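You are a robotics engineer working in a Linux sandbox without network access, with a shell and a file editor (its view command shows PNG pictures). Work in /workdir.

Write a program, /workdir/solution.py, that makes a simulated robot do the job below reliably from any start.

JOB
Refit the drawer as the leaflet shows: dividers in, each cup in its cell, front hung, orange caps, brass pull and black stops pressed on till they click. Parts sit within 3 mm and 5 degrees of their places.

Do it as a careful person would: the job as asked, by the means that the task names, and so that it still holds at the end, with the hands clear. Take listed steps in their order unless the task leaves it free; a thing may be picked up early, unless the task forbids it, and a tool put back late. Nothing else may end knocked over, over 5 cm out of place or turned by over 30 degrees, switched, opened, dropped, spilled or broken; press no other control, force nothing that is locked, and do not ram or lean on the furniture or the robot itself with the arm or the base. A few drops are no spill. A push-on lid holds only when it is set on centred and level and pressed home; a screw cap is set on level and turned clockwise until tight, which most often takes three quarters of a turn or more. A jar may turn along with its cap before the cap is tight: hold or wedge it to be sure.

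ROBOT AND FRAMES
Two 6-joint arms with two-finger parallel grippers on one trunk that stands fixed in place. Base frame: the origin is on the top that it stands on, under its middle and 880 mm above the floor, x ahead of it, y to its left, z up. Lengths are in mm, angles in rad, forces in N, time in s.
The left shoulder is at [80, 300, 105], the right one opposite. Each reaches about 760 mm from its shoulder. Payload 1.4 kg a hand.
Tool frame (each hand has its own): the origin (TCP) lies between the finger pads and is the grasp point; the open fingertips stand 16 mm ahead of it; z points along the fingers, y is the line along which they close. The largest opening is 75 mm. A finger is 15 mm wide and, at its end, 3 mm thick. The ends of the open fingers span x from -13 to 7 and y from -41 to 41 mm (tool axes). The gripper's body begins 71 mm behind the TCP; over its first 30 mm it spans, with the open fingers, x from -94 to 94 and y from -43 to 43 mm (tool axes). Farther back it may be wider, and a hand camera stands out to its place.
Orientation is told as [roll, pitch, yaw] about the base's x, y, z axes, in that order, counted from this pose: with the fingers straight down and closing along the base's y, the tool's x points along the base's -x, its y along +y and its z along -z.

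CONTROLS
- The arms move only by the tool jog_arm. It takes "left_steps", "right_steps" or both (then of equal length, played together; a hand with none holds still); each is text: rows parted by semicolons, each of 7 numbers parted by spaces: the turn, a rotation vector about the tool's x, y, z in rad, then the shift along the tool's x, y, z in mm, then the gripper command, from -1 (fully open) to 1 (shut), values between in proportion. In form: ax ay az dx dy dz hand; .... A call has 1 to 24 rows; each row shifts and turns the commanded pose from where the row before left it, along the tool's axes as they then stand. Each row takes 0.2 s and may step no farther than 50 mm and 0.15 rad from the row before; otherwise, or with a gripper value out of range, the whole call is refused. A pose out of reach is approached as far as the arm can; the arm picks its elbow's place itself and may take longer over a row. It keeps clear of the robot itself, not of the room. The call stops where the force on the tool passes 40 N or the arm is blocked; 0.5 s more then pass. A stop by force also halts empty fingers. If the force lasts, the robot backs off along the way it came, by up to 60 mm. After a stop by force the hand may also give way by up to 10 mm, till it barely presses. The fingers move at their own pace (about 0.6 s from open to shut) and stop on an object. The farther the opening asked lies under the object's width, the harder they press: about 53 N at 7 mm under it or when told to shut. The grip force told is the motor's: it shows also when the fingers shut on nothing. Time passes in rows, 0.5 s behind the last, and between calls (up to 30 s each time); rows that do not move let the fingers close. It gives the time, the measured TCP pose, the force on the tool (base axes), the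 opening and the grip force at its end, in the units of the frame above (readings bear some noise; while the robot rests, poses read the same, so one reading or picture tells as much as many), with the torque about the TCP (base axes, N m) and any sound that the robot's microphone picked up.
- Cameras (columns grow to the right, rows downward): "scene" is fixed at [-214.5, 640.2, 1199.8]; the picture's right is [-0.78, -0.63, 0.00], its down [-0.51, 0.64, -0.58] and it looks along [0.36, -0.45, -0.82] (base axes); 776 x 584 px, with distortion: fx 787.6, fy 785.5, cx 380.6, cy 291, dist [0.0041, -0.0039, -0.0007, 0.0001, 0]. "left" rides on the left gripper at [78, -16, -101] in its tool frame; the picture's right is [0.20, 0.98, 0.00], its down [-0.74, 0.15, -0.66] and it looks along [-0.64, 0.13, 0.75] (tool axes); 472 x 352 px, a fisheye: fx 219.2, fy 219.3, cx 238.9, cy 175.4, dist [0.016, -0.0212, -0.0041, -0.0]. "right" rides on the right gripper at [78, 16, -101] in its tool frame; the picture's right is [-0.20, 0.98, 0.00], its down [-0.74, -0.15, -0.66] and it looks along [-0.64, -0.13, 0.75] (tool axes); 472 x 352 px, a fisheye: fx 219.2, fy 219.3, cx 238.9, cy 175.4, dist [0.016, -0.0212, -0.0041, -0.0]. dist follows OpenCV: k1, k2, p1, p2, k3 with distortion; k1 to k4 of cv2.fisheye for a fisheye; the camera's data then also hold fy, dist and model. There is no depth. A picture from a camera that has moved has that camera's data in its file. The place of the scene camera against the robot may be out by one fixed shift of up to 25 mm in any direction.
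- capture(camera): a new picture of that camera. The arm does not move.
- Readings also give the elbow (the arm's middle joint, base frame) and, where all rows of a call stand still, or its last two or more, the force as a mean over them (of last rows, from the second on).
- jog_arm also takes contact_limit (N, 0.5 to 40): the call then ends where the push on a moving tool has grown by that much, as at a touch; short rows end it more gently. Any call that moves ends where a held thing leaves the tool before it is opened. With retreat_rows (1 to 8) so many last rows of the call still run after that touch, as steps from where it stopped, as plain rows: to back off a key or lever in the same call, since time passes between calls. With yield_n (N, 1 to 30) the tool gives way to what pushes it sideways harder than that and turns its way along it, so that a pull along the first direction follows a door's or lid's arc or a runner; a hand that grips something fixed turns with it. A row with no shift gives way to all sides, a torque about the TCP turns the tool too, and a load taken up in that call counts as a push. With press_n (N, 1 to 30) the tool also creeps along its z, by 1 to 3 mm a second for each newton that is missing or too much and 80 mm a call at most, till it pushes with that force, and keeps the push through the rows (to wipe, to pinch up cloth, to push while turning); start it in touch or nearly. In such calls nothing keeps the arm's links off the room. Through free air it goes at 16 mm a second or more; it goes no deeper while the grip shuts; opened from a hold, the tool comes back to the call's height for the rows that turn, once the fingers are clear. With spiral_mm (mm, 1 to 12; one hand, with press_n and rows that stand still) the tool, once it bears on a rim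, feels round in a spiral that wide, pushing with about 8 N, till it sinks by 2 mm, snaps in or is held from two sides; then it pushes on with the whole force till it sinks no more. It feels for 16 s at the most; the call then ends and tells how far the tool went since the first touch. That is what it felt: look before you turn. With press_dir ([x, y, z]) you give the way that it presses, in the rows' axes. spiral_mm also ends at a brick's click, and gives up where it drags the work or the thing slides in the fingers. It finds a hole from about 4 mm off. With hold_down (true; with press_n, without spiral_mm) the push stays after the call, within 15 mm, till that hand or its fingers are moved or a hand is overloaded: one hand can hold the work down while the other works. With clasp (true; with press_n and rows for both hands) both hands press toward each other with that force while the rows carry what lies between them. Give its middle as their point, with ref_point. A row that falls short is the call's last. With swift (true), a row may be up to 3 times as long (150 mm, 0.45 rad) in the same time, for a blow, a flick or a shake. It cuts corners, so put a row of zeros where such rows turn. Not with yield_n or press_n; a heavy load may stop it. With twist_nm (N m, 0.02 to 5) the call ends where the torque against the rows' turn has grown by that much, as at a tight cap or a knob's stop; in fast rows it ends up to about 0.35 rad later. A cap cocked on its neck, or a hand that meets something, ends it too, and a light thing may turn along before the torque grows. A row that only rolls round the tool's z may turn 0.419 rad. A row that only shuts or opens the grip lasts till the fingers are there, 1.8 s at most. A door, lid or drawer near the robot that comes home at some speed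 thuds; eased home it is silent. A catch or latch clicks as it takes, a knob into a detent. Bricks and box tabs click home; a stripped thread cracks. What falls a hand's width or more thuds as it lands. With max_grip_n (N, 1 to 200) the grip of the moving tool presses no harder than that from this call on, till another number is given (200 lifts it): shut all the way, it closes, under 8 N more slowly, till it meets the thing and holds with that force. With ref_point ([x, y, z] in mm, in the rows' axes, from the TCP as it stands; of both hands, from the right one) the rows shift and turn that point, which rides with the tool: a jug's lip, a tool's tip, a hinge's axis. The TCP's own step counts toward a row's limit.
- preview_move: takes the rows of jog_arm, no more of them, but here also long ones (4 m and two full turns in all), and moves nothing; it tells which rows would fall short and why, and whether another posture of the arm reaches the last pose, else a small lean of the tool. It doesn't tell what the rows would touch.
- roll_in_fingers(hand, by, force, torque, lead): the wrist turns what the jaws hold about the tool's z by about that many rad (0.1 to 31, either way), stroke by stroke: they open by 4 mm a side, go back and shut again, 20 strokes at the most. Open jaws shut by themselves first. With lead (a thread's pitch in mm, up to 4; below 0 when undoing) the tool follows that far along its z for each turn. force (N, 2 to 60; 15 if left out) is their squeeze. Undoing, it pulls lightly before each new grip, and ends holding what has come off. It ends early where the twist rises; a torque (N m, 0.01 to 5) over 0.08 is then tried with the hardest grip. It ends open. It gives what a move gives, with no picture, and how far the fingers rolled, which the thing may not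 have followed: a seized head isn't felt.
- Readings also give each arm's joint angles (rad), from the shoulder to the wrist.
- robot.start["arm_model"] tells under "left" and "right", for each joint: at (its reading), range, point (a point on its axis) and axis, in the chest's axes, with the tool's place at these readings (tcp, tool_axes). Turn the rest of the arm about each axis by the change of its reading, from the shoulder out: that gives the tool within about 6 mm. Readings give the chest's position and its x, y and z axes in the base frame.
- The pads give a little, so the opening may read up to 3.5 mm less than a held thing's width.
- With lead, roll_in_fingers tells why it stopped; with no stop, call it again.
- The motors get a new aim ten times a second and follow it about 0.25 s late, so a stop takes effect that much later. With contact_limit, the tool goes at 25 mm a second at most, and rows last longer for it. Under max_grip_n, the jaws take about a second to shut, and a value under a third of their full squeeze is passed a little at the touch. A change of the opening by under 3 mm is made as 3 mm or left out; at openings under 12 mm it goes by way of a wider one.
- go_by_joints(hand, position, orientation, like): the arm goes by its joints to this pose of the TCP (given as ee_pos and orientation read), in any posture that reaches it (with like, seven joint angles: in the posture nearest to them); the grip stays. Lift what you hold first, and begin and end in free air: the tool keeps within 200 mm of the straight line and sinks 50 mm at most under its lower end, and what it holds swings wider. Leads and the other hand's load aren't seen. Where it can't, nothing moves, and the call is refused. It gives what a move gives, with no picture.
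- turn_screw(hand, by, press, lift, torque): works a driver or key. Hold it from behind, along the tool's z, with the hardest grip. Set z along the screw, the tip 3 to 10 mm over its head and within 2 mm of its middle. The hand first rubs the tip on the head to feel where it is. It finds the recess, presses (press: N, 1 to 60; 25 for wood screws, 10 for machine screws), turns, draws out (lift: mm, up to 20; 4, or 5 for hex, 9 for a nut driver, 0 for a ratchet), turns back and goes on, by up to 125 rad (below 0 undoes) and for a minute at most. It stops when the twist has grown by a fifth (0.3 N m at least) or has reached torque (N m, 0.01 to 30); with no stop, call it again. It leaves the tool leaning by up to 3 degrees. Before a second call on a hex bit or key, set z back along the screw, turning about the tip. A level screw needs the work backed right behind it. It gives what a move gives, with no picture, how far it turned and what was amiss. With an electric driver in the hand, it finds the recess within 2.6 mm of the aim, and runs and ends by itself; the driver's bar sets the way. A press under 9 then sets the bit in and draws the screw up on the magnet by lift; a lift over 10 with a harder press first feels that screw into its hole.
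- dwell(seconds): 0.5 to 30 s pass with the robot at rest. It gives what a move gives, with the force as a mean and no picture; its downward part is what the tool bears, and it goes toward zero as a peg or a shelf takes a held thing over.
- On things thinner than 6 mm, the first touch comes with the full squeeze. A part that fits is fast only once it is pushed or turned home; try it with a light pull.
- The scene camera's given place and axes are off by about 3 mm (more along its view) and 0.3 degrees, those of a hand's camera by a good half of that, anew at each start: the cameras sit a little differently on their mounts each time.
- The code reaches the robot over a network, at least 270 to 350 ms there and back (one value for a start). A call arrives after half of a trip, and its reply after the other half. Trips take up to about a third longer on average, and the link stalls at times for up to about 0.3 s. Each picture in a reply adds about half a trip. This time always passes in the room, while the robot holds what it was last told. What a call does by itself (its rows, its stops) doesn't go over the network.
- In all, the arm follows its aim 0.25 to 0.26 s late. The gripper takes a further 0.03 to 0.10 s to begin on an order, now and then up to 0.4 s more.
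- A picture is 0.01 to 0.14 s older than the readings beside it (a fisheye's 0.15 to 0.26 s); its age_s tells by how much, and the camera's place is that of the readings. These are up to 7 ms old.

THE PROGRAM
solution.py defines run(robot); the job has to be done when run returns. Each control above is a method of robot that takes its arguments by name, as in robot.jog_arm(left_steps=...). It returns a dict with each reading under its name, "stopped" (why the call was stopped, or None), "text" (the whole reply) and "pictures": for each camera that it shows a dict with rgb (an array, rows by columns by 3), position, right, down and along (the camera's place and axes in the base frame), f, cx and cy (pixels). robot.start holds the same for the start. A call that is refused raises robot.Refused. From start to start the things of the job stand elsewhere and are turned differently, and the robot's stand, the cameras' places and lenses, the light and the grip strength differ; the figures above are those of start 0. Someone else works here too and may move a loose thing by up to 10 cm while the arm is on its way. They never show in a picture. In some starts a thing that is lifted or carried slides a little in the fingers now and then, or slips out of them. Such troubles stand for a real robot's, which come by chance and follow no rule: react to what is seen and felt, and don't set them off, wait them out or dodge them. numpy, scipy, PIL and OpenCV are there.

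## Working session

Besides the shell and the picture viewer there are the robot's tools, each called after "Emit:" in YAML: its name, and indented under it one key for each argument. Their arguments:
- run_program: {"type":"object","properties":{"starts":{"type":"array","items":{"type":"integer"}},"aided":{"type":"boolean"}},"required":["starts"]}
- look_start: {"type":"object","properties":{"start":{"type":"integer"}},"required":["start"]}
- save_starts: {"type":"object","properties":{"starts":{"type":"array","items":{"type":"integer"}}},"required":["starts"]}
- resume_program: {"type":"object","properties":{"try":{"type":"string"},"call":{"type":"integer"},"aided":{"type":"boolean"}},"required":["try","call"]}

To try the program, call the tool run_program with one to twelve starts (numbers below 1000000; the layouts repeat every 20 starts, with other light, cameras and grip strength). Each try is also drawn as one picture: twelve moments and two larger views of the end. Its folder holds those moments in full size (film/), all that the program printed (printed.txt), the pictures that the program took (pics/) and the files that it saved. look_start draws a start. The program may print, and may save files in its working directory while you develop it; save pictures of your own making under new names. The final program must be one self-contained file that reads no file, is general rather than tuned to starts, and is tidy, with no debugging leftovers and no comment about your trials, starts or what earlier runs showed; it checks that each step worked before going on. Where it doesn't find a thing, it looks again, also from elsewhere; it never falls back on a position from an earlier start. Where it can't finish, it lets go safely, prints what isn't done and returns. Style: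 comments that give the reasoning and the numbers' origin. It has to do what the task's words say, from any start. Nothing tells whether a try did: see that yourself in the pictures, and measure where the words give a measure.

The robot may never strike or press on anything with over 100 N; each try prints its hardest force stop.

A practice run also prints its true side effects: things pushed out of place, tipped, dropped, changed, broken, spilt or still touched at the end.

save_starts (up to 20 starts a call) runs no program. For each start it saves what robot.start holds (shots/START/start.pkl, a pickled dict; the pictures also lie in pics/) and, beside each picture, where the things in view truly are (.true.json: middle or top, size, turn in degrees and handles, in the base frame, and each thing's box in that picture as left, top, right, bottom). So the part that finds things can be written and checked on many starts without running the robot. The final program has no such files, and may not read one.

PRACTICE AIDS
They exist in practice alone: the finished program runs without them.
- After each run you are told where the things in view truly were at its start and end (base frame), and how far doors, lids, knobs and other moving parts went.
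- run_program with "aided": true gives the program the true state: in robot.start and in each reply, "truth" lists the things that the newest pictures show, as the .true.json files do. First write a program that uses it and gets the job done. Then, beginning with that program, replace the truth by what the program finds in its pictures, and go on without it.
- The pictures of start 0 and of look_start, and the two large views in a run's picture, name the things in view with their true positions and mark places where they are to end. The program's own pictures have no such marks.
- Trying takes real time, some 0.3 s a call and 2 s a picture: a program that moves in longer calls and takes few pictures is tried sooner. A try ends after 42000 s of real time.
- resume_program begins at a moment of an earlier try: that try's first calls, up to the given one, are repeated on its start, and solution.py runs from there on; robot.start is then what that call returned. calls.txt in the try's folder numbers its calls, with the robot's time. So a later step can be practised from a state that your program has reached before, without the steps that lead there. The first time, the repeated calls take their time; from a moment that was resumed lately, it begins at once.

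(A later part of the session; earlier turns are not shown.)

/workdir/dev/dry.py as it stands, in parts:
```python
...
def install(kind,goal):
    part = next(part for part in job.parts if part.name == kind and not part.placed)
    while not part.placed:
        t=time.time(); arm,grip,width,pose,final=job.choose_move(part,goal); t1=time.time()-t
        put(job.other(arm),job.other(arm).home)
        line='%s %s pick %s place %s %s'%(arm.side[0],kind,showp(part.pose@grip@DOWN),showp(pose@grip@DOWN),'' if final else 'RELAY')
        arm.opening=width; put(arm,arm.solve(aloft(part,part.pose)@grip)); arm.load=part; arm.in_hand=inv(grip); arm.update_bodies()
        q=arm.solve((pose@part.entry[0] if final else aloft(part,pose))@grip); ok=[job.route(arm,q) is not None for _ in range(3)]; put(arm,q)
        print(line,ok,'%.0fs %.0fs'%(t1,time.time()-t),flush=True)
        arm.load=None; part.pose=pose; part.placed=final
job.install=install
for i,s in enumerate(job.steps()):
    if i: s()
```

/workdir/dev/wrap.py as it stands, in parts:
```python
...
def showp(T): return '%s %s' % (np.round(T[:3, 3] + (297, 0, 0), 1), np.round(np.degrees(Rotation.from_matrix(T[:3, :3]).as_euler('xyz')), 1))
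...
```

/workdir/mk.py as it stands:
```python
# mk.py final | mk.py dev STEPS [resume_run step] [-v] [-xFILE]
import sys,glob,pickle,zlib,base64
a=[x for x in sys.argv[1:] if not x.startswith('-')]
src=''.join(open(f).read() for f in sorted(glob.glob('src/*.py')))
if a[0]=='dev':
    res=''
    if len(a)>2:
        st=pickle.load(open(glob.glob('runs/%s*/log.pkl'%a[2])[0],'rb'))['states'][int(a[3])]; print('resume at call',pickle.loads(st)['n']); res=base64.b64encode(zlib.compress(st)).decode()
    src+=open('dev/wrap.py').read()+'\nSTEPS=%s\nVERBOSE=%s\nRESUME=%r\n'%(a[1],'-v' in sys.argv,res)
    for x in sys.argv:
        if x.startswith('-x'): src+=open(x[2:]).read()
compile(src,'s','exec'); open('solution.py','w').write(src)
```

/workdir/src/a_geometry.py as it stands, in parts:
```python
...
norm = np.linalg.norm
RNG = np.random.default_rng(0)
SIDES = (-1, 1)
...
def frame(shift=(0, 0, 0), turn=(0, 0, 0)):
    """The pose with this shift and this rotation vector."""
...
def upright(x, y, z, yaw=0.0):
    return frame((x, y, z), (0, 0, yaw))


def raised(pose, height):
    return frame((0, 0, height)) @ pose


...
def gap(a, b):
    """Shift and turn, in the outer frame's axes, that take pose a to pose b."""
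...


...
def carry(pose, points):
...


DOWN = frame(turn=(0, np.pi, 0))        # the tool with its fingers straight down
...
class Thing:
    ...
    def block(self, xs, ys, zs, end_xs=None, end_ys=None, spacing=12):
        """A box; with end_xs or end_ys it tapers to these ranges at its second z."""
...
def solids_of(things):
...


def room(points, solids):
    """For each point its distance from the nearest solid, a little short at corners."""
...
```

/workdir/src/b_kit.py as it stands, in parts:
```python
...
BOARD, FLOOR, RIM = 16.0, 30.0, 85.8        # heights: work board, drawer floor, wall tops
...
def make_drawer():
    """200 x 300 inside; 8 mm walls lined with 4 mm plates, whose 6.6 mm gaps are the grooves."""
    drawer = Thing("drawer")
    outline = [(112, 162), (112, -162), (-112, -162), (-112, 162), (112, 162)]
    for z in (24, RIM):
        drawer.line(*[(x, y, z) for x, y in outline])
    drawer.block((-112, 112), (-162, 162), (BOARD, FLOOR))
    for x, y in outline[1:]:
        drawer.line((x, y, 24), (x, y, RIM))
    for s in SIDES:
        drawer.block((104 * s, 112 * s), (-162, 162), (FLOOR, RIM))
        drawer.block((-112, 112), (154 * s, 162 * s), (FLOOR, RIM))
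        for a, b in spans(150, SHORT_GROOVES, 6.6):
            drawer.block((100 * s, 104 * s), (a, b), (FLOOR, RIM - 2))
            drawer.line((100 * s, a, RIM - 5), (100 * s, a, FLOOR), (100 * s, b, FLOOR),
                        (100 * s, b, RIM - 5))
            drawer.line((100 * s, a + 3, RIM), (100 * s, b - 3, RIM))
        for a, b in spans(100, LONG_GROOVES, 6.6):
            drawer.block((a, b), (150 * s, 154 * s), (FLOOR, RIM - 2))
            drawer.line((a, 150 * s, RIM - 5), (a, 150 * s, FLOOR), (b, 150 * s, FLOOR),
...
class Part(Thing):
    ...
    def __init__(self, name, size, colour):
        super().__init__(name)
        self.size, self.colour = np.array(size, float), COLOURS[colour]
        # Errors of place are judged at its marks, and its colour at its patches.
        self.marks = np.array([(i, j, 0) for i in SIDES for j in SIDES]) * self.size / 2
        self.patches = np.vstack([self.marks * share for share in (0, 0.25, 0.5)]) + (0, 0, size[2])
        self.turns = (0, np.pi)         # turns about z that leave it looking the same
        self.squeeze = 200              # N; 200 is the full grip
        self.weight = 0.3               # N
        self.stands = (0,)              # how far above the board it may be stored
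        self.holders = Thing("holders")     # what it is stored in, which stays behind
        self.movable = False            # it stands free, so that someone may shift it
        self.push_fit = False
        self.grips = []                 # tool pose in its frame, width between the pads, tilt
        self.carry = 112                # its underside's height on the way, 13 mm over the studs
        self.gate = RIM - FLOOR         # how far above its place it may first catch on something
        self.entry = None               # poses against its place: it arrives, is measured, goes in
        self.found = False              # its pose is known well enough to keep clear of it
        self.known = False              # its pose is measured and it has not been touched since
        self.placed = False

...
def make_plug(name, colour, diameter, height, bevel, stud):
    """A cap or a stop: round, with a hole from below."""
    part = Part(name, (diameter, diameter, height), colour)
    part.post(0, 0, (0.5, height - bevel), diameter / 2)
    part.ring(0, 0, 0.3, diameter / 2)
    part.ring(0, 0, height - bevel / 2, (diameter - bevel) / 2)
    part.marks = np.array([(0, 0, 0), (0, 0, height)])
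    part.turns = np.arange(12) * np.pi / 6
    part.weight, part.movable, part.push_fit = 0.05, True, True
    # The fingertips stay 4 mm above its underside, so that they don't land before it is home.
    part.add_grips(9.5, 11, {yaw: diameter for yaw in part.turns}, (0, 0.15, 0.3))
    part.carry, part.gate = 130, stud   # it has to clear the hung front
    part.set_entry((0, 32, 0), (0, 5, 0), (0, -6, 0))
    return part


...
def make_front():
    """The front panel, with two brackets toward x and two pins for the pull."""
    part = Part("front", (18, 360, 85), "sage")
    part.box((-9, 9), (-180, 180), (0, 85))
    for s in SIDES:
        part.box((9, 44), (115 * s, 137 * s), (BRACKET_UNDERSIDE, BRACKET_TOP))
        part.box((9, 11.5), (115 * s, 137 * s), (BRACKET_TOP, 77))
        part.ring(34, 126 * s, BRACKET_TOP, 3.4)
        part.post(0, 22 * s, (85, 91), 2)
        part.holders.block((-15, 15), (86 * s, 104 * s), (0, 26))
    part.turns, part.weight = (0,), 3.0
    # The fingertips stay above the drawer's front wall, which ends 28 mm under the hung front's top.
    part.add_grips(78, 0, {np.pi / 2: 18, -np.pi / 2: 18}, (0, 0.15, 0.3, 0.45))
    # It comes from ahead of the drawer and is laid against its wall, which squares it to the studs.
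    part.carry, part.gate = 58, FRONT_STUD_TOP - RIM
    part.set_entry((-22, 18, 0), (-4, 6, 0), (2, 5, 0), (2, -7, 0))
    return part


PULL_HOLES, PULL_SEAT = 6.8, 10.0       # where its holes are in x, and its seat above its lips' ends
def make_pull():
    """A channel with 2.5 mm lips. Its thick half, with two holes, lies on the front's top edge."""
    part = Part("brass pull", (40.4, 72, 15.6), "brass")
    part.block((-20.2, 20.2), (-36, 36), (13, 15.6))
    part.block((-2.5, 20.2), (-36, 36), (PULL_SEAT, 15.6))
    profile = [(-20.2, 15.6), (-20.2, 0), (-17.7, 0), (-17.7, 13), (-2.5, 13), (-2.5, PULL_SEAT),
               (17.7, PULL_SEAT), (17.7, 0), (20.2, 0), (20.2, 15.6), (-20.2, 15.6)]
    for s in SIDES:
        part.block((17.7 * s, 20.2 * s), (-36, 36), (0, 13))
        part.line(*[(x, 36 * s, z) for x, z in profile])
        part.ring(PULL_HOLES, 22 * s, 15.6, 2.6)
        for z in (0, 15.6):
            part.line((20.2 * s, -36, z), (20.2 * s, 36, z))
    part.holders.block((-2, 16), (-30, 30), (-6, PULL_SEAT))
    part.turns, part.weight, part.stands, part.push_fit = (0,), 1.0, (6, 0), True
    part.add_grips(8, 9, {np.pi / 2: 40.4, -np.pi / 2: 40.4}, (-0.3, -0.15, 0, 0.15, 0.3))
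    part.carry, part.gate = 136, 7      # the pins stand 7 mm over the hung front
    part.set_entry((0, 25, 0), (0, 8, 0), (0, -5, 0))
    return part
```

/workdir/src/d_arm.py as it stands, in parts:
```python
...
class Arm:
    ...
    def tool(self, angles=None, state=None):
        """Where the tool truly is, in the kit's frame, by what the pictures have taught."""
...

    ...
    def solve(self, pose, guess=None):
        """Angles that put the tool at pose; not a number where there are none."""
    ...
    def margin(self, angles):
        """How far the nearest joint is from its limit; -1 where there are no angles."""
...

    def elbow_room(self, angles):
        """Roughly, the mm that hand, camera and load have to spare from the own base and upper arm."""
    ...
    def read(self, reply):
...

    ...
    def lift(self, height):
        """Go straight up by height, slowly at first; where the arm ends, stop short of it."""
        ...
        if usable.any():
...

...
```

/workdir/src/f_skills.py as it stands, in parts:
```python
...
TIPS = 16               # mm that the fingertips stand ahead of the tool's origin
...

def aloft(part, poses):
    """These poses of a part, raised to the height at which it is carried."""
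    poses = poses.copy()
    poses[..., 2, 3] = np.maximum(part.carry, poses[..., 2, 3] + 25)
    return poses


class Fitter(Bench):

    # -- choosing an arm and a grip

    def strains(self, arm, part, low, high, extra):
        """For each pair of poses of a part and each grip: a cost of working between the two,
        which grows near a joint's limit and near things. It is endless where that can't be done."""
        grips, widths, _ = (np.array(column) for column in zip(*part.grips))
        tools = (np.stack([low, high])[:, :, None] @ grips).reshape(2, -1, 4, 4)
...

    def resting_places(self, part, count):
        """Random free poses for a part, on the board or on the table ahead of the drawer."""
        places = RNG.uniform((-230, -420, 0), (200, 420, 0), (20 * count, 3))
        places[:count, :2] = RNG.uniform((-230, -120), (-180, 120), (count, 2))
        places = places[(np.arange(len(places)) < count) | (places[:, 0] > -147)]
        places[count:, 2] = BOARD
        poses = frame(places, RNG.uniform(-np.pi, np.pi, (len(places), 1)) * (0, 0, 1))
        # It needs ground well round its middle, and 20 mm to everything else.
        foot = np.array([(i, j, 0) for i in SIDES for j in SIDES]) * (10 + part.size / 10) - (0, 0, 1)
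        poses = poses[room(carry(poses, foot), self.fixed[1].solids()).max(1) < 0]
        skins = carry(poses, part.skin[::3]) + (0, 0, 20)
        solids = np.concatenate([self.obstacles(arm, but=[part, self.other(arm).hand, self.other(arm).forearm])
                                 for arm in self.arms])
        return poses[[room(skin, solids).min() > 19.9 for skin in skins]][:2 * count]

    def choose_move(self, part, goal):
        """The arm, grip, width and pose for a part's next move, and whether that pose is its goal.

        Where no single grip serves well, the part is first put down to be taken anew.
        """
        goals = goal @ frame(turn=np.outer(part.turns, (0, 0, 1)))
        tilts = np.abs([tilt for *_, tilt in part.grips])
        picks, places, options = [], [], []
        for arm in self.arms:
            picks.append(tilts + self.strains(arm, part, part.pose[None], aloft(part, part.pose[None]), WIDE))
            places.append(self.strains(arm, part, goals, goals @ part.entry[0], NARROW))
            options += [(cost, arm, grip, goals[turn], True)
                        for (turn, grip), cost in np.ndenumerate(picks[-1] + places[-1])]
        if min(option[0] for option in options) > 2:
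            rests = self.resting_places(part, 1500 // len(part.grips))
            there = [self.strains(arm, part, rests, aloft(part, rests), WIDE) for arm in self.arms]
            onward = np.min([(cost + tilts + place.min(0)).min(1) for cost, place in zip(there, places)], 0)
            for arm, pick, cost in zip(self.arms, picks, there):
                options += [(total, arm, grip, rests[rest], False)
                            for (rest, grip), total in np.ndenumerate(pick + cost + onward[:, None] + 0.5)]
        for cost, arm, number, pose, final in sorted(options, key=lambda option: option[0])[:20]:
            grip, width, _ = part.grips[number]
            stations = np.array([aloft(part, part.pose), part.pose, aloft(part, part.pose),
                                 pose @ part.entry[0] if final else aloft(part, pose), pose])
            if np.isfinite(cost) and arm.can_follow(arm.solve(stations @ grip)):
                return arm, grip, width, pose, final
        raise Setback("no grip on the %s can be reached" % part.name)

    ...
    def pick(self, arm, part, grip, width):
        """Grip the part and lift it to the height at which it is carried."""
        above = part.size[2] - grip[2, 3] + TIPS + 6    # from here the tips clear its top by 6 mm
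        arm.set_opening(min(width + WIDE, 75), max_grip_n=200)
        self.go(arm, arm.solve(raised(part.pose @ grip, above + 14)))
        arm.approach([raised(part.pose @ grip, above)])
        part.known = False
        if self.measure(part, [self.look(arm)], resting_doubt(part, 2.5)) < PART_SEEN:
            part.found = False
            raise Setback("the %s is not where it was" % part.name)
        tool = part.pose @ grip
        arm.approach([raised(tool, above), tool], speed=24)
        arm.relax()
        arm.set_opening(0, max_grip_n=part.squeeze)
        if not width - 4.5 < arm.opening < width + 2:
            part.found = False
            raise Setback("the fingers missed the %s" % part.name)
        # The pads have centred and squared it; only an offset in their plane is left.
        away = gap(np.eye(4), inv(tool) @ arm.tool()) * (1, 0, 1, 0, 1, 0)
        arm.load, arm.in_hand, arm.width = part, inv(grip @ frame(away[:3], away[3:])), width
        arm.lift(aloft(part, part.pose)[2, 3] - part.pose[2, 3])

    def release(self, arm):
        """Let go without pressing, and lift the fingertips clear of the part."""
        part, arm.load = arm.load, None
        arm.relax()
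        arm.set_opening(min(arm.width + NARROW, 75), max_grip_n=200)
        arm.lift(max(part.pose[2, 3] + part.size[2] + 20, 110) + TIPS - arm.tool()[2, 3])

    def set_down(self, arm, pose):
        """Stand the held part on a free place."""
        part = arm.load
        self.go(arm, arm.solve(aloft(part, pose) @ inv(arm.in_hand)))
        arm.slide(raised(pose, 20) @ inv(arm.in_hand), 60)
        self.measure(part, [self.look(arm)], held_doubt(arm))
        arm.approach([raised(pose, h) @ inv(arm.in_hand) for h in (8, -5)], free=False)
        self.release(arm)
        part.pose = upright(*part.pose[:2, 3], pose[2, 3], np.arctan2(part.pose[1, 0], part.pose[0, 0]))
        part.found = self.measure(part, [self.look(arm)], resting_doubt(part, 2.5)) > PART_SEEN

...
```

```bash
cd /workdir && python3 - <<'E'
s=open('src/f_skills.py').read()
a=s.index("    def resting_places("); b=s.index("    def choose_move(")
s=s[:a]+'''    def resting_places(self, part, count):
        """Random free poses for a part: on its side of the board, or on the table ahead of the drawer."""
        around = self.fixed + [one for one in self.parts if one.found and not one.placed and one is not part]
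        solids, rests = solids_of(around + [self.front] * self.front.placed), []
        foot = np.array([(i, j, 0) for i in SIDES for j in SIDES]) * (6 + part.size / 11) - (0, 0, 1)
        for _ in range(int(part.size.max() / 12)):      # a long part fits in few places
            places = np.vstack([RNG.uniform((-147, 170, BOARD), (200, 430, BOARD), (2000, 3)),
                                RNG.uniform((-230, -120, 0), (-180, 120, 0), (150, 3))])
            places[:, 1] *= np.sign(part.pose[1, 3])
            poses = frame(places, RNG.uniform(-np.pi, np.pi, (len(places), 1)) * (0, 0, 1))
            # It needs ground well round its middle, and 13 mm to everything else.
            poses = poses[room(carry(poses, foot), self.fixed[1].solids()).max(1) < 0]
            for points in (part.marks, part.skin[::3]):
                poses = poses[room(carry(poses, points) + (0, 0, 13), solids).min(1) > 12.9]
            rests += list(poses)
        return RNG.permutation(np.reshape(rests, (-1, 4, 4)))[:count]

'''+s[b:]
s=s.replace("1500 // len(part.grips)","12000 // len(part.grips)")
s=s.replace('''            onward = np.min([(cost + tilts + place.min(0)).min(1) for cost, place in zip(there, places)], 0)
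''','''            onward = np.min([(cost + tilts + place.min(0)).min(1) for cost, place in zip(there, places)], 0)
            # A long part is hard to swing round.
            onward += norm(gap(rests, goal)[:, 3:], axis=1) * part.size.max() / 2000
''')
open('src/f_skills.py','w').write(s)
s=open('src/b_kit.py').read()
s=s.replace('''    for s in SIDES:
        part.holders.block((s * (length / 2 - 60), s * (length / 2 - 25)), (-9, 9), (0, 8))
''','')
open('src/b_kit.py','w').write(s)
E
sed -i 's/^    if i: s()/    if i>10: s()\n    elif i:\n        job.install=quick; s(); job.install=install/; s/^job.install=install$/def quick(kind,goal):\n    part = next(part for part in job.parts if part.name == kind and not part.placed); part.pose=goal; part.placed=True\njob.install=install/' dev/dry.py; python3 dev/dry.py 017_start34
```

```text
r front pick [ 340.  -410.5   94. ] [ 0.  -8.6  0. ] place [ 312.9 -385.1   94. ] [   0.    -8.6 -107.2] RELAY [True, True, True] 14s 19s
r front pick [ 312.9 -385.1   94. ] [-0.  -8.6 72.8] place [176.   0. 107.] [ 0.  -8.6 90. ]  [True, True, True] 0s 4s
r orange cap pick [ 248.4 -213.    36.4] [ 0.  -8.6  0. ] place [ 208.6 -126.8  109. ] [ 0.  -8.6 30. ]  [True, True, True] 0s 0s
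r orange cap pick [ 246.7 -259.    36. ] [  0.  -17.2   0. ] place [210.  122.7 108.6] [  0.  -17.2  90. ]  [True, True, True] 12s 12sTraceback (most recent call last):
  File "/workdir/dev/dry.py", line 23, in <module>
    if i>10: s()
             ~^^
  File "<string>", line 1513, in <lambda>
  File "/workdir/dev/dry.py", line 12, in install
    t=time.time(); arm,grip,width,pose,final=job.choose_move(part,goal); t1=time.time()-t
                                             ~~~~~~~~~~~~~~~^^^^^^^^^^^
  File "<string>", line 1321, in choose_move
Setback: no grip on the brass pull can be reached
```

```bash
cd /workdir && cat > /tmp/t.py <<'E'
src=open('/workdir/dev/dry.py').read().split('job.install=install')[0]; sys_argv=['x','017_start34']
import sys; sys.argv=sys_argv; exec(src)
for p in job.parts:
    if 'cup' in p.name or 'divider' in p.name: p.pose=upright(0,0,FLOOR); p.placed=True
job.front.pose=FRONT_PLACE; job.front.placed=True
part=job.parts[11]; goal=FRONT_PLACE@ frame((-PULL_HOLES, 0, 85 - PULL_SEAT)); print(part.name,showp(part.pose))
goals=goal[None]
for arm in job.arms:
    print(arm.side,'pick',job.strains(arm, part, part.pose[None], aloft(part, part.pose[None]), WIDE),'place',job.strains(arm, part, goals, goals @ part.entry[0], NARROW))
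arm=job.right
for g,w,t in part.grips:
    print(t,showp(part.pose@g@DOWN),[ (round(float(arm.margin(arm.solve(P@g))),2),round(float(arm.elbow_room(arm.solve(P@g))))  if arm.margin(arm.solve(P@g))>0 else None) for P in (part.pose,aloft(part,part.pose),goal,goal@part.entry[0])])
part=job.parts[12]
for goal in (upright(-87,126,CAP_SEAT),upright(-87,-126,CAP_SEAT),upright(108,120,RIM),upright(108,-120,RIM)):
  goals = goal @ frame(turn=np.outer(part.turns, (0, 0, 1)))
  for arm in job.arms:
    print(showp(goal),arm.side,job.strains(arm, part, goals, goals @ part.entry[0], NARROW)[0].reshape(12,3).T)
E
python3 /tmp/t.py
```

```text
brass pull [ 183. -292.   22.] [0. 0. 0.]
left pick [[inf inf inf inf inf inf inf inf inf inf]] place [[ inf  inf  inf  inf  inf  inf  inf 0.69 0.26 0.22]]
right pick [[inf inf inf inf inf inf inf inf inf inf]] place [[ inf  inf  inf 0.31 0.23  inf  inf  inf  inf  inf]]
-0.3 [ 183.  -289.3   38.6] [ 0.  17.2 90. ] [(0.4, -1), (-0.09, None), (-0.18, None), (-0.33, None)]
-0.15 [ 183.  -290.7   38.9] [ 0.   8.6 90. ] [(0.41, -3), (-0.06, None), (-0.01, None), (-0.15, None)]
0 [ 183. -292.   39.] [ 0. -0. 90.] [(0.4, -4), (-0.05, None), (0.16, 95), (0.02, 82)]
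0.15 [ 183.  -293.3   38.9] [ 0.  -8.6 90. ] [(0.38, -5), (-0.06, None), (0.32, 107), (0.19, 100)]
0.3 [ 183.  -294.7   38.6] [  0.  -17.2  90. ] [(-2.61, None), (-2.61, None), (0.48, 113), (0.36, 111)]
-0.3 [ 183.  -294.7   38.6] [  0.   17.2 -90. ] [(0.4, 2), (-0.09, None), (-1.57, None), (-1.57, None)]
-0.15 [ 183.  -293.3   38.9] [  0.    8.6 -90. ] [(0.41, 0), (-0.07, None), (-1.54, None), (-1.54, None)]
0 [ 183. -292.   39.] [  0.  -0. -90.] [(0.4, -1), (-0.06, None), (-1.5, None), (-1.5, None)]
0.15 [ 183.  -290.7   38.9] [  0.   -8.6 -90. ] [(0.37, -1), (-0.07, None), (-1.46, None), (-1.47, None)]
0.3 [ 183.  -289.3   38.6] [  0.  -17.2 -90. ] [(-2.54, None), (-2.54, None), (-1.42, None), (-1.43, None)]
[210.  126.   88.6] [0. 0. 0.] left [[0.53 0.55 0.75  inf  inf  inf  inf 2.31 2.28 0.57 0.68 0.53]
 [0.51 0.59 1.7   inf  inf  inf  inf 0.84 0.75 0.5  0.84 0.49]
 [0.55 0.68  inf  inf  inf  inf  inf  inf 0.61 0.53 1.97 0.52]]
[210.  126.   88.6] [0. 0. 0.] right [[ inf  inf  inf  inf  inf  inf  inf  inf  inf  inf  inf  inf]
 [ inf  inf  inf  inf  inf  inf  inf  inf  inf  inf  inf  inf]
 [ inf 1.98 2.8  1.39  inf  inf  inf  inf  inf  inf  inf  inf]]
[ 210.  -126.    88.6] [0. 0. 0.] left [[ inf  inf  inf  inf  inf  inf  inf  inf  inf  inf  inf  inf]
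 [ inf  inf  inf  inf  inf  inf  inf  inf  inf  inf  inf  inf]
 [ inf  inf  inf  inf  inf  inf  inf  inf 1.61 1.29 2.72 1.43]]
[ 210.  -126.    88.6] [0. 0. 0.] right [[0.84 0.83 0.99 0.88 2.63  inf  inf  inf  inf  inf  inf 0.91]
 [0.56 0.52 0.87 0.55 0.91  inf  inf  inf  inf  inf  inf 0.76]
 [0.56 0.53 1.98 0.56 0.73  inf  inf  inf  inf  inf  inf 0.79]]
[405.  120.   85.8] [0. 0. 0.] left [[ inf  inf  inf 0.57  inf  inf  inf  inf 1.17  inf  inf  inf]
 [0.55  inf  inf  inf  inf  inf  inf  inf  inf 0.51 0.47  inf]
 [0.52 0.57  inf  inf  inf  inf  inf  inf  inf 0.4  0.35 0.52]]
[405.  120.   85.8] [0. 0. 0.] right [[inf inf inf inf inf inf inf inf inf inf inf inf]
 [inf inf inf inf inf inf inf inf inf inf inf inf]
 [inf inf inf inf inf inf inf inf inf inf inf inf]]
[ 405.  -120.    85.8] [0. 0. 0.] left [[inf inf inf inf inf inf inf inf inf inf inf inf]
 [inf inf inf inf inf inf inf inf inf inf inf inf]
 [inf inf inf inf inf inf inf inf inf inf inf inf]]
[ 405.  -120.    85.8] [0. 0. 0.] right [[ inf  inf  inf  inf  inf  inf  inf  inf  inf  inf  inf  inf]
 [0.93  inf 1.02  inf  inf  inf  inf  inf  inf  inf  inf  inf]
 [0.54 0.53 0.38 0.56  inf  inf  inf  inf  inf  inf  inf 0.63]]
```

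```bash
cd /workdir && python3 - <<'E'
s=open('src/f_skills.py').read()
a=s.index("def aloft("); b=s.index("class Fitter(")
s=s[:a]+s[b:]
s=s.replace("aloft(part, part.pose[None])","raised(part.pose[None], part.lift)").replace("aloft(part, rests)","raised(rests, part.lift)")
s=s.replace('''            stations = np.array([aloft(part, part.pose), part.pose, aloft(part, part.pose),
                                 pose @ part.entry[0] if final else aloft(part, pose), pose])
''','''            stations = np.array([raised(part.pose, part.lift), part.pose, raised(part.pose, part.lift),
                                 pose @ part.entry[0] if final else raised(pose, part.lift), pose])
''')
s=s.replace("arm.lift(aloft(part, part.pose)[2, 3] - part.pose[2, 3])","arm.lift(part.lift)").replace("aloft(part, pose) @","raised(pose, part.lift) @")
s=s.replace('"""Grip the part and lift it to the height at which it is carried."""','"""Grip the part and lift it clear of its neighbours."""')
s=s.replace("arm.lift(max(part.pose[2, 3] + part.size[2] + 20, 110) + TIPS - arm.tool()[2, 3])","arm.lift(part.pose[2, 3] + part.size[2] + 22 + TIPS - arm.tool()[2, 3] + 20 * (part.gate > 30))")
open('src/f_skills.py','w').write(s)
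s=open('src/b_kit.py').read()
s=s.replace("        self.carry = 112                # its underside's height on the way, 13 mm over the studs\n","        self.lift = size[2] + 22        # so far up it is clear of its neighbours\n")
s=s.replace("    part.carry, part.gate = 130, stud   # it has to clear the hung front\n","    part.gate = stud\n")
s=s.replace("part.carry, part.gate = 58, FRONT","part.lift, part.gate = 45, FRONT").replace("part.carry, part.gate = 136, 7      #","part.gate = 7                       #")
open('src/b_kit.py','w').write(s)
s=open('dev/dry.py').read()
s=s.replace("aloft(part,part.pose)","raised(part.pose,part.lift)").replace("aloft(part,pose)","raised(pose,part.lift)").replace("if i>10","if i>int(sys.argv[2])")
open('dev/dry.py','w').write(s)
E
python3 dev/dry.py 017_start34 0
```

```text
l long divider pick [330. 408.  43.] [  0.  -14.9   0. ] place [331.   0.  57.] [  0.  -14.9 -90. ]  [True, True, True] 0s 2s
l long divider pick [330. 371.  43.] [  0.  -10.3   0. ] place [263.   0.  57.] [  0.  -10.3 -90. ]  [True, True, True] 0s 2s
l short divider pick [285. 334.  43.] [  0.  -25.2   0. ] place [297. -90.  57.] [  0.  -25.2   0. ]  [True, True, True] 0s 2s
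l short divider pick [285. 297.  43.] [  0.  -14.9   0. ] place [297. -30.  57.] [  0.  -14.9   0. ]  [True, True, True] 0s 2s
l short divider pick [285. 260.  43.] [  0.  -10.3   0. ] place [297.  30.  57.] [  0.  -10.3   0. ]  [True, True, True] 0s 0s
l short divider pick [285. 223.  43.] [  0.  -10.3   0. ] place [297.  90.  57.] [  0.  -10.3   0. ]  [True, True, True] 0s 1s
r blue cup pick [ 310.7 -227.    72. ] [  0.  -25.8   0. ] place [361.2   0.   86. ] [  0.  -25.8   0. ]  [True, True, True] 0s 0s
r red cup pick [ 310.7 -309.    72. ] [  0.  -25.8   0. ] place [292.7  60.   86. ] [  0.  -25.8   0. ]  [True, True, True] 0s 0s
r yellow cup pick [ 404.  -244.    72.6] [  0.  -17.2   0. ] place [294.  -60.   86.6] [  0.  -17.2   0. ]  [True, True, True] 0s 3s
r white cup pick [ 404.  -326.    72.6] [  0.  -17.2   0. ] place [225.5   0.   86.6] [  0.  -17.2   0. ]  [True, True, True] 0s 3s
r front pick [ 340.  -410.5   94. ] [ 0.  -8.6  0. ] place [ 320.8 -370.4   94. ] [   0.    -8.6 -104.5] RELAY [True, True, True] 14s 14s
r front pick [ 320.8 -370.4   94. ] [ 0.  -8.6 75.5] place [176.   0. 107.] [ 0.  -8.6 90. ]  [True, True, True] 0s 6s
r orange cap pick [ 248.4 -213.    36.4] [ 0.  -8.6  0. ] place [ 208.6 -126.8  109. ] [ 0.  -8.6 30. ]  [True, True, True] 0s 1s
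r orange cap pick [ 246.7 -259.    36. ] [  0.  -17.2   0. ] place [210.  122.7 108.6] [  0.  -17.2  90. ]  [True, True, True] 15s 15s
r brass pull pick [ 183.  -293.3   38.9] [ 0.  -8.6 90. ] place [169.2  -1.3 120.9] [ 0.  -8.6 90. ]  [True, True, True] 0s 0s
r black stop pick [ 247.2 -304.4   36. ] [ -0.  -17.2 -30. ] place [ 403.4 -122.8  105.8] [  0.  -17.2  60. ]  [True, True, True] 0s 0s
r black stop pick [ 193.  -213.    36.5] [ -0.   0. -30.] place [78.6  8.2 20.5] [ 0.  -0.  83.9] RELAY [True, True, True] 14s 15s
l black stop pick [78.6  8.2 20.5] [   0.    -0.  -156.1] place [405.  120.  106.3] [ 0. -0. 90.]  [True, True, True] 0s 2s
```

```bash
cd /workdir && python3 - <<'E'
s=open('src/f_skills.py').read()
s=s.replace("arm.lift(part.pose[2, 3] + part.size[2] + 22 + TIPS - arm.tool()[2, 3] + 20 * (part.gate > 30))","arm.lift(part.lift)")
open('src/f_skills.py','w').write(s)
E
python3 mk.py dev 'range(17)'
```

```text
(no output)
```

Emit:
run_program:
  starts: [40,41,42,43]

```text
start 40: the program ran to its end; ended at 422 s after 194 calls; force stops 0; side effects: none; picture: runs/018_start40/film.png
truly, at the start (base frame, mm): long divider middle [330.0, 408.0, 34.0], turned 0.0 degrees; long divider middle [330.0, 371.0, 34.0], turned 0.0 degrees; short divider middle [285.0, 334.0, 34.0], turned 0.0 degrees; short divider middle [285.0, 297.0, 34.0], turned 0.0 degrees; short divider middle [285.0, 260.0, 34.0], turned 0.0 degrees; short divider middle [285.0, 223.0, 34.0], turned 0.0 degrees; sage drawer front panel middle [340.0, -393.0, 62.0], turned 0.0 degrees; red insert cup middle [315.0, -309.0, 42.0], turned -90.0 degrees; blue insert cup middle [315.0, -227.0, 42.0], turned -90.0 degrees; yellow insert cup middle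 [407.0, -244.0, 42.0], turned -90.0 degrees; white insert cup middle [407.0, -326.0, 42.0], turned -90.0 degrees; brass edge pull middle [183.0, -292.0, 30.0], turned -90.0 degrees; locking cap middle [250.0, -213.0, 24.0], turned -90.0 degrees; rubber stop middle [250.0, -306.0, 23.0], turned -90.0 degrees; locking cap middle [250.0, -259.0, 24.0], turned -90.0 degrees; rubber stop middle [193.0, -213.0, 23.0], turned -90.0 degrees
truly, at the end (base frame, mm): long divider middle [331.0, 0.0, 48.0], turned -90.0 degrees; long divider middle [263.0, 1.0, 48.0], turned -90.0 degrees; short divider middle [75.0, 47.0, 18.0], turned -58.0 degrees; short divider middle [285.0, 297.0, 34.0], turned 0.0 degrees; short divider middle [285.0, 260.0, 34.0], turned 0.0 degrees; short divider middle [285.0, 223.0, 34.0], turned 0.0 degrees; sage drawer front panel middle [340.0, -393.0, 62.0], turned 0.0 degrees; red insert cup middle [315.0, -309.0, 42.0], turned -90.0 degrees; blue insert cup middle [315.0, -227.0, 42.0], turned -90.0 degrees; yellow insert cup middle [407.0, -244.0, 42.0], turned -90.0 degrees; white insert cup middle [407.0, -326.0, 42.0], turned -90.0 degrees; brass edge pull middle [183.0, -292.0, 30.0], turned -90.0 degrees; locking cap middle [250.0, -213.0, 24.0], turned -90.0 degrees; rubber stop middle [250.0, -306.0, 23.0], turned -90.0 degrees; locking cap middle [250.0, -259.0, 24.0], turned -90.0 degrees; rubber stop middle [193.0, -213.0, 23.0], turned -90.0 degrees
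step 3 <run_path>.Setback: no grip on the short divider can be reached

start 41: the program ran to its end; ended at 333 s after 158 calls; force stops 0; side effects: none; picture: runs/018_start41/film.png
truly, at the start (base frame, mm): long divider middle [330.0, 408.0, 34.0], turned 0.0 degrees; long divider middle [330.0, 371.0, 34.0], turned 0.0 degrees; short divider middle [285.0, 334.0, 34.0], turned 0.0 degrees; short divider middle [285.0, 297.0, 34.0], turned 0.0 degrees; short divider middle [285.0, 260.0, 34.0], turned 0.0 degrees; short divider middle [285.0, 223.0, 34.0], turned 0.0 degrees; sage drawer front panel middle [340.0, -393.0, 62.0], turned 0.0 degrees; red insert cup middle [315.0, -309.0, 42.0], turned -90.0 degrees; blue insert cup middle [315.0, -227.0, 42.0], turned -90.0 degrees; yellow insert cup middle [407.0, -244.0, 42.0], turned -90.0 degrees; white insert cup middle [407.0, -326.0, 42.0], turned -90.0 degrees; brass edge pull middle [183.0, -292.0, 30.0], turned -90.0 degrees; locking cap middle [250.0, -213.0, 24.0], turned -90.0 degrees; rubber stop middle [250.0, -306.0, 23.0], turned -90.0 degrees; locking cap middle [234.0, -272.0, 24.0], turned -141.0 degrees; rubber stop middle [193.0, -213.0, 23.0], turned -90.0 degrees
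truly, at the end (base frame, mm): long divider middle [331.0, 1.0, 48.0], turned -90.0 degrees; long divider middle [263.0, 1.0, 48.0], turned -90.0 degrees; short divider middle [285.0, 334.0, 34.0], turned 0.0 degrees; short divider middle [285.0, 297.0, 34.0], turned 0.0 degrees; short divider middle [285.0, 260.0, 34.0], turned 0.0 degrees; short divider middle [285.0, 223.0, 34.0], turned 0.0 degrees; sage drawer front panel middle [340.0, -393.0, 62.0], turned 0.0 degrees; red insert cup middle [315.0, -309.0, 42.0], turned -90.0 degrees; blue insert cup middle [315.0, -227.0, 42.0], turned -90.0 degrees; yellow insert cup middle [407.0, -244.0, 42.0], turned -90.0 degrees; white insert cup middle [407.0, -326.0, 42.0], turned -90.0 degrees; brass edge pull middle [183.0, -292.0, 30.0], turned -90.0 degrees; locking cap middle [250.0, -213.0, 24.0], turned -90.0 degrees; rubber stop middle [193.0, -213.0, 23.0], turned -90.0 degrees; maple drawer carcass middle [297.0, 0.0, 62.0], turned -90.0 degrees; drawer work board middle [385.0, 0.0, 31.0], turned -90.0 degrees
step 3 <run_path>.Setback: no grip on the short divider can be reached

start 42: the program ran to its end; ended at 291 s after 141 calls; force stops 0; side effects: none; picture: runs/018_start42/film.png
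truly, at the start (base frame, mm): long divider middle [330.0, 408.0, 34.0], turned 0.0 degrees; long divider middle [330.0, 371.0, 34.0], turned 0.0 degrees; short divider middle [285.0, 334.0, 34.0], turned 0.0 degrees; short divider middle [285.0, 297.0, 34.0], turned 0.0 degrees; short divider middle [285.0, 260.0, 34.0], turned 0.0 degrees; short divider middle [285.0, 223.0, 34.0], turned 0.0 degrees; sage drawer front panel middle [340.0, -393.0, 62.0], turned 0.0 degrees; red insert cup middle [315.0, -309.0, 42.0], turned -90.0 degrees; blue insert cup middle [315.0, -227.0, 42.0], turned -90.0 degrees; yellow insert cup middle [407.0, -244.0, 42.0], turned -90.0 degrees; white insert cup middle [407.0, -326.0, 42.0], turned -90.0 degrees; brass edge pull middle [183.0, -292.0, 30.0], turned -90.0 degrees; locking cap middle [250.0, -213.0, 24.0], turned -90.0 degrees; rubber stop middle [250.0, -306.0, 23.0], turned -90.0 degrees; locking cap middle [250.0, -259.0, 24.0], turned -90.0 degrees; rubber stop middle [212.0, -209.0, 23.0], turned 176.0 degrees
truly, at the end (base frame, mm): long divider middle [331.0, -1.0, 48.0], turned -90.0 degrees; long divider middle [263.0, -1.0, 48.0], turned -90.0 degrees; short divider middle [285.0, 334.0, 34.0], turned 0.0 degrees; short divider middle [285.0, 297.0, 34.0], turned 0.0 degrees; short divider middle [285.0, 260.0, 34.0], turned 0.0 degrees; short divider middle [285.0, 223.0, 34.0], turned 0.0 degrees; sage drawer front panel middle [340.0, -393.0, 62.0], turned 0.0 degrees; red insert cup middle [315.0, -309.0, 42.0], turned -90.0 degrees; blue insert cup middle [315.0, -227.0, 42.0], turned -90.0 degrees; yellow insert cup middle [407.0, -244.0, 42.0], turned -90.0 degrees; white insert cup middle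 [407.0, -326.0, 42.0], turned -90.0 degrees; brass edge pull middle [183.0, -292.0, 30.0], turned -90.0 degrees; maple drawer carcass middle [297.0, 0.0, 62.0], turned -90.0 degrees; drawer work board middle [385.0, 0.0, 31.0], turned -90.0 degrees; leaflet middle [522.0, 0.0, 194.0], turned -90.0 degrees
step 3 <run_path>.Setback: no grip on the short divider can be reached

start 43: the program ran to its end; ended at 328 s after 146 calls; force stops 0; side effects: none; picture: runs/018_start43/film.png
truly, at the start (base frame, mm): long divider middle [330.0, 408.0, 34.0], turned 0.0 degrees; long divider middle [330.0, 371.0, 34.0], turned 0.0 degrees; short divider middle [285.0, 334.0, 34.0], turned 0.0 degrees; short divider middle [285.0, 297.0, 34.0], turned 0.0 degrees; short divider middle [285.0, 260.0, 34.0], turned 0.0 degrees; short divider middle [285.0, 223.0, 34.0], turned 0.0 degrees; sage drawer front panel middle [340.0, -393.0, 62.0], turned 0.0 degrees; red insert cup middle [315.0, -309.0, 42.0], turned -90.0 degrees; blue insert cup middle [315.0, -227.0, 42.0], turned -90.0 degrees; yellow insert cup middle [407.0, -244.0, 42.0], turned -90.0 degrees; white insert cup middle [407.0, -326.0, 42.0], turned -90.0 degrees; brass edge pull middle [183.0, -292.0, 30.0], turned -90.0 degrees; locking cap middle [250.0, -213.0, 24.0], turned -90.0 degrees; rubber stop middle [257.0, -299.0, 23.0], turned -136.0 degrees; locking cap middle [250.0, -259.0, 24.0], turned -90.0 degrees; rubber stop middle [193.0, -213.0, 23.0], turned -90.0 degrees
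truly, at the end (base frame, mm): long divider middle [331.0, 0.0, 48.0], turned -90.0 degrees; long divider middle [263.0, -1.0, 48.0], turned -90.0 degrees; short divider middle [71.0, 88.0, 18.0], turned -57.0 degrees; short divider middle [285.0, 297.0, 34.0], turned 0.0 degrees; short divider middle [285.0, 260.0, 34.0], turned 0.0 degrees; short divider middle [285.0, 223.0, 34.0], turned 0.0 degrees; sage drawer front panel middle [340.0, -393.0, 62.0], turned 0.0 degrees; red insert cup middle [315.0, -309.0, 42.0], turned -90.0 degrees; blue insert cup middle [315.0, -227.0, 42.0], turned -90.0 degrees; yellow insert cup middle [407.0, -244.0, 42.0], turned -90.0 degrees; white insert cup middle [407.0, -326.0, 42.0], turned -90.0 degrees; brass edge pull middle [183.0, -292.0, 30.0], turned -90.0 degrees; locking cap middle [250.0, -213.0, 24.0], turned -90.0 degrees; rubber stop middle [257.0, -299.0, 23.0], turned -136.0 degrees; locking cap middle [250.0, -259.0, 24.0], turned -90.0 degrees; rubber stop middle [193.0, -213.0, 23.0], turned -90.0 degrees
step 3 <run_path>.Setback: no grip on the short divider can be reached
```

```bash
cd /workdir; sed -n '/STEP 1/,$p' runs/018_start43/out.txt | cut -c1-190 | head -90; grep -h SINK runs/018*/out.txt
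```

```text
[50 87s] === STEP 1 real 148
[51 87s] grip left long divider pick [331.4 402.7  41.8] [ -0.3 -20.    0.1] w 6 place [331.   0.  57.] [  0.  -20.1 -90. ] final
[51 87s] PICK long divider
[52 119s]  opening l 26 -> 26.0
[53 119s]  route l to [331.4 402.7  86.8] [ -0.3 -20.    0.1] ok
[56 125s]  look l [0.48] 1 innov [-1.01 -0.55 -1.45  2.25 -4.58 -2.06]
[56 125s]  measure long divider 1 fit 0.53 moved [-2.58  6.44 -0.03 -0.78 -0.29 -2.81] at [328.8 409.   14.8] [-0.4  0.1 -0.1]
[59 132s]  opening l 0 -> 5.3
[60 135s] INSERT
[61 135s]  route l to [331.    1.1 143.8] [ -0.  -17.8 -90. ] ok
[63 143s]  look l [0.54] 1 innov [-0.09  0.22  0.83  3.48 -4.73 -0.72]
[63 143s]  measure long divider 1 fit 0.49 moved [  0.18   0.28  -0.67 -23.1   -5.11  -1.06] at [333.1   1.4 120.6] [  1.    0.6 -89.9]
[64 145s]  opening r 0 -> 0.0
[65 145s]  route r to [184.8 -88.7 122.9] [ -0.  -33.  105.3] ok
[67 154s]  look r [0.43] 1 innov [ 2.98 -1.18 -0.68 -4.67  1.19  5.32]
[67 154s]  ALIGN
[69 158s]   look l [0.52] 1 innov [ 0.12 -0.67 -0.59  1.21 -1.32 -1.04]
[70 158s]   look r [0.41] 1 innov [ 0.13 -0.29 -0.01 -1.43  1.05  1.69]
[70 158s]   measure long divider 2 fit 0.47 moved [ 0.37 -0.05 -2.24 13.7   0.97  2.53] at [331.2  -0.5  97.1] [  0.1   2.7 -90. ]
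[72 167s]   follow l push 0 err [ 1  9 -2  7  9  0] xyz [ 0.1  1.7 -3.1 15.7  3.4  1.8] z 75.7
[73 170s]   follow l push 1.5 err [-1 14  5 -3  1  1] xyz [-0.2  0.8 -6.6 12.  10.1  1.6] z 57.5
[74 172s]   follow l push 1.5 err [-1  8  7 -6  1  0] xyz [-0.2  1.  -4.8  7.4  5.8  1.6] z 40.5
[75 175s]   follow l push 1.5 err [-1 -1 -1  5  1  0] xyz [-0.1  1.1  0.5  2.7  1.4  1.5] z 30.5
[75 175s]  SINK True offset [-0.15  1.15  0.52] [0.94 0.94 0.11 0.1 ]
[75 175s]  RELEASE
[77 178s]   opening l 15 -> 15.1
[79 180s]  look l [0.52] 1 innov [-0.01  0.3   0.4   1.84  0.08  1.31]
[80 180s]  look r [0.41] 1 innov [-0.72 -0.22 -1.39 -6.24  4.72  3.31]
[80 180s]  measure long divider 2 fit 0.51 moved [  0.91  -0.07  -1.01  -8.04 -25.19  -5.09] at [331.8   1.1  29.5] [  1.4  -0.3 -90.2]
[80 180s] === STEP 2 real 273
[81 180s]    <preview_move> None left hand would fall short: row 5 (row 5: the arm would meet the other arm; short by 88.0 mm and 0.035 rad; no clear posture reaches the last pose from here;
[82 180s]    <preview_move> None left hand would fall short: row 5 (row 5: the arm would meet the other arm; short by 54.0 mm and 0.017 rad; another posture of the arm reaches the last pose)
[83 180s] grip left long divider pick [329.8 371.8  42.1] [ -0.  -20.1   0.1] w 6 place [263.   0.  57.] [  0.  -20.1 -90. ] final
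[84 180s] route r to [ 298.3 -298.4  158. ] [ 0.3 -5.9  0.2] ok
[86 190s] PICK long divider
[87 192s]  opening l 26 -> 26.2
[88 192s]  route l to [329.8 371.8  87.1] [ -0.  -20.1   0.1] ok
[91 201s]  look l [0.51] 1 innov [-0.1   0.16 -0.21 -3.69 -6.16 -2.39]
[91 201s]  measure long divider 1 fit 0.46 moved [-1.17  0.13 -0.03  0.22 -0.33 -2.38] at [328.7 372.   15.1] [-0.  -0.1 -0. ]
[94 208s]  opening l 0 -> 5.3
[95 211s] INSERT
[96 211s]  route l to [263.    0.9 143.8] [ -0.  -17.6 -90. ] ok
[99 220s]  look l [0.53] 1 innov [-0.13  0.2   0.16  4.07 -1.32  3.4 ]
[99 220s]  measure long divider 1 fit 0.52 moved [  0.29  -0.24   2.03 -10.46  -3.67  -2.53] at [262.1   2.6 121.3] [  0.2   1.7 -89.5]
[100 222s]  opening r 0 -> 0.0
[101 222s]  route r to [ 116.7 -109.9  120.6] [  0.  -37.1 109.1] ok
[104 231s]  look r [0.41] 1 innov [-0.08  1.21 -0.09 -0.23 -2.59  0.86]
[104 231s]  ALIGN
[106 234s]   look l [0.54] 1 innov [-0.1  -0.5  -0.23 -1.43 -0.79 -2.14]
[107 234s]   look r [0.42] 1 innov [-0.13  0.19 -0.6  -1.89  0.4   0.07]
[107 234s]   measure long divider 2 fit 0.47 moved [-0.01  0.49 -0.59 11.65 -2.22  0.89] at [263.6   2.1  96.8] [  0.1   2.9 -89.9]
[109 243s]   follow l push 0 err [  3   8 -10  20  12   0] xyz [-0.4  2.3 -0.4 20.7  0.2  0.4] z 78.4
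[110 246s]   follow l push 1.5 err [ 3 11 -5  7  7  2] xyz [-0.3  0.5 -2.8 14.8  2.9  0.5] z 64.7
[111 248s]   follow l push 1.5 err [ 3  3 -3  6  7  1] xyz [-0.2  0.6 -0.6  8.6 -1.3  0.4] z 52.4
[112 251s]   follow l push 1.5 err [ 1  4  2 -1  2  1] xyz [-0.5  0.5 -1.8  5.4  1.4  0.1] z 37.9
[113 253s]   follow l push 1.5 err [ 1  0 -3  5  2  1] xyz [-0.2  0.2  0.5  3.1 -0.3  0.1] z 30.5
[113 253s]  SINK True offset [-0.2   0.28  0.51] [0.97 0.97 0.04 0.04]
[113 253s]  RELEASE
[115 256s]   opening l 15 -> 15.3
[117 259s]  look l [0.52] 1 innov [ 0.01  0.26 -0.19  2.14  1.55  1.67]
[118 259s]  look r [0.44] 1 innov [-0.74 -0.36 -1.73 -4.89  3.35  1.88]
[118 259s]  measure long divider 2 fit 0.53 moved [ 0.1  -0.23 -1.14 -3.47 -6.18  0.24] at [262.9   0.   29.4] [  0.4  -0.  -90. ]
[118 259s] === STEP 3 real 397
[119 259s]    <preview_move> None left hand would fall short: row 4, 5 (row 4: the arm would meet the other arm; short by 108.0 mm and 0.227 rad; no clear posture reaches the last pose from 
[120 259s]    <preview_move> None left hand would fall short: row 4, 5 (row 4: the arm would meet the other arm; short by 34.0 mm and 0.087 rad; no clear posture reaches the last pose from h
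[121 259s] grip left short divider pick [284.6 334.4  42. ] [ -0.4 -10.    0.1] w 6 place [69.1 87.7 27. ] [ -0.  -10.3 -57.2] RELAY
[122 259s] route r to [ 297.9 -298.6  158.1] [ 0.3 -6.   0.2] ok
[124 285s] PICK short divider
[125 286s]  opening l 26 -> 26.4
[126 286s]  route l to [284.6 334.4  87. ] [ -0.4 -10.    0.1] ok
[129 296s]  look l [0.56] 1 innov [ 0.31 -0.35 -0.34 -2.04 -0.8   0.13]
[129 296s]  measure short divider 1 fit 0.61 moved [ 0.15  0.13  0.05  0.75 -0.09 -0.04] at [284.6 334.4  15.1] [-0.3  0.3  0. ]
[132 303s]  opening l 0 -> 5.3
[133 306s] SET_DOWN
[134 306s]  route l to [69.1 87.8 84.6] [  0.  -10.5 -57.2] ok
[137 315s]  look l [0.45] 1 innov [ 0.28  0.81 -0.47 -2.47  0.6  -0.33]
[137 315s]  measure short divider 1 fit 0.65 moved [ 0.63 -0.87 -0.97 -4.79 -5.43 -1.33] at [69.9 87.9 19.5] [  0.   -0.6 -57. ]
[138 320s]  follow l push 0 err [ -6 -14 -13  22  -3  -2] xyz [ 0.9  0.1  5.6 -4.2  1.9  3.6] z 0.6
[138 320s]  RELEASE
[140 323s]   opening l 15 -> 15.3
[142 326s]  look l [0.46] 1 innov [ 0.41  0.8   0.16  1.88  0.44 -1.69]
[142 326s]  measure short divider 1 fit 0.58 moved [ 1.15 -0.89  0.06 -1.23  2.15 -3.31] at [71.  86.8  0.1] [ -0.1   0.  -57.2]
[143 326s]    <preview_move> None right hand would fall short: row 1, 2, 3, 4 (row 1: the arm would meet the other arm; short by 143.0 mm and 0.663 rad; another posture of the arm reaches th
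[144 326s]    <preview_move> None right hand would fall short: row 1, 2, 3, 4 (row 1: the arm would meet the other arm; short by 137.0 mm and 0.628 rad; another posture of the arm reaches th
[145 326s]    <preview_move> None right hand would fall short: row 1, 2, 3, 4 (row 1: the arm would meet the other arm; short by 126.0 mm and 0.593 rad; another posture of the arm reaches th
[146 326s]    <preview_move> None right hand would fall short: row 1, 2, 3, 4 (row 1: the arm would meet the other arm; short by 116.0 mm and 0.541 rad; another posture of the arm reaches th
[146 326s] Traceback (most recent call last):
  File "solution.py", line 1595, in run
    states[i] = pickle.dumps(save_state(job)); say('=== STEP', i, 'real %.0f' % (time.time() - t0)); step()
                                                                                                     ~~~~^^
[75 170s]  SINK False offset [-2.61  2.15 52.33] [53.94 53.9  50.76 50.71]
[90 203s]  SINK False offset [-3.82  2.61 51.16] [53.83 53.75 48.57 48.49]
[102 231s]  SINK False offset [-3.68  3.49 50.82] [53.44 53.36 48.29 48.2 ]
[119 265s]  SINK True offset [-0.04  0.63  1.5 ] [1.8  1.8  1.21 1.2 ]
[161 349s]  SINK True offset [-0.19  0.53  0.03] [ 0.28  0.28 -0.22 -0.22]
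[84 194s]  SINK True offset [-0.47  0.13  1.61] [2.28 2.28 0.95 0.95]
[119 272s]  SINK False offset [-4.18  4.46 50.52] [53.82 53.75 47.3  47.22]
[133 303s]  SINK True offset [0.4 0.1 1.2] [1.06 1.08 1.33 1.35]
[81 184s]  SINK True offset [0.21 1.31 0.38] [0.69 0.71 0.05 0.07]
[116 262s]  SINK True offset [-0.5  -0.02 -0.19] [ 0.2   0.2  -0.58 -0.59]
[75 175s]  SINK True offset [-0.15  1.15  0.52] [0.94 0.94 0.11 0.1 ]
[113 253s]  SINK True offset [-0.2   0.28  0.51] [0.97 0.97 0.04 0.04]
```

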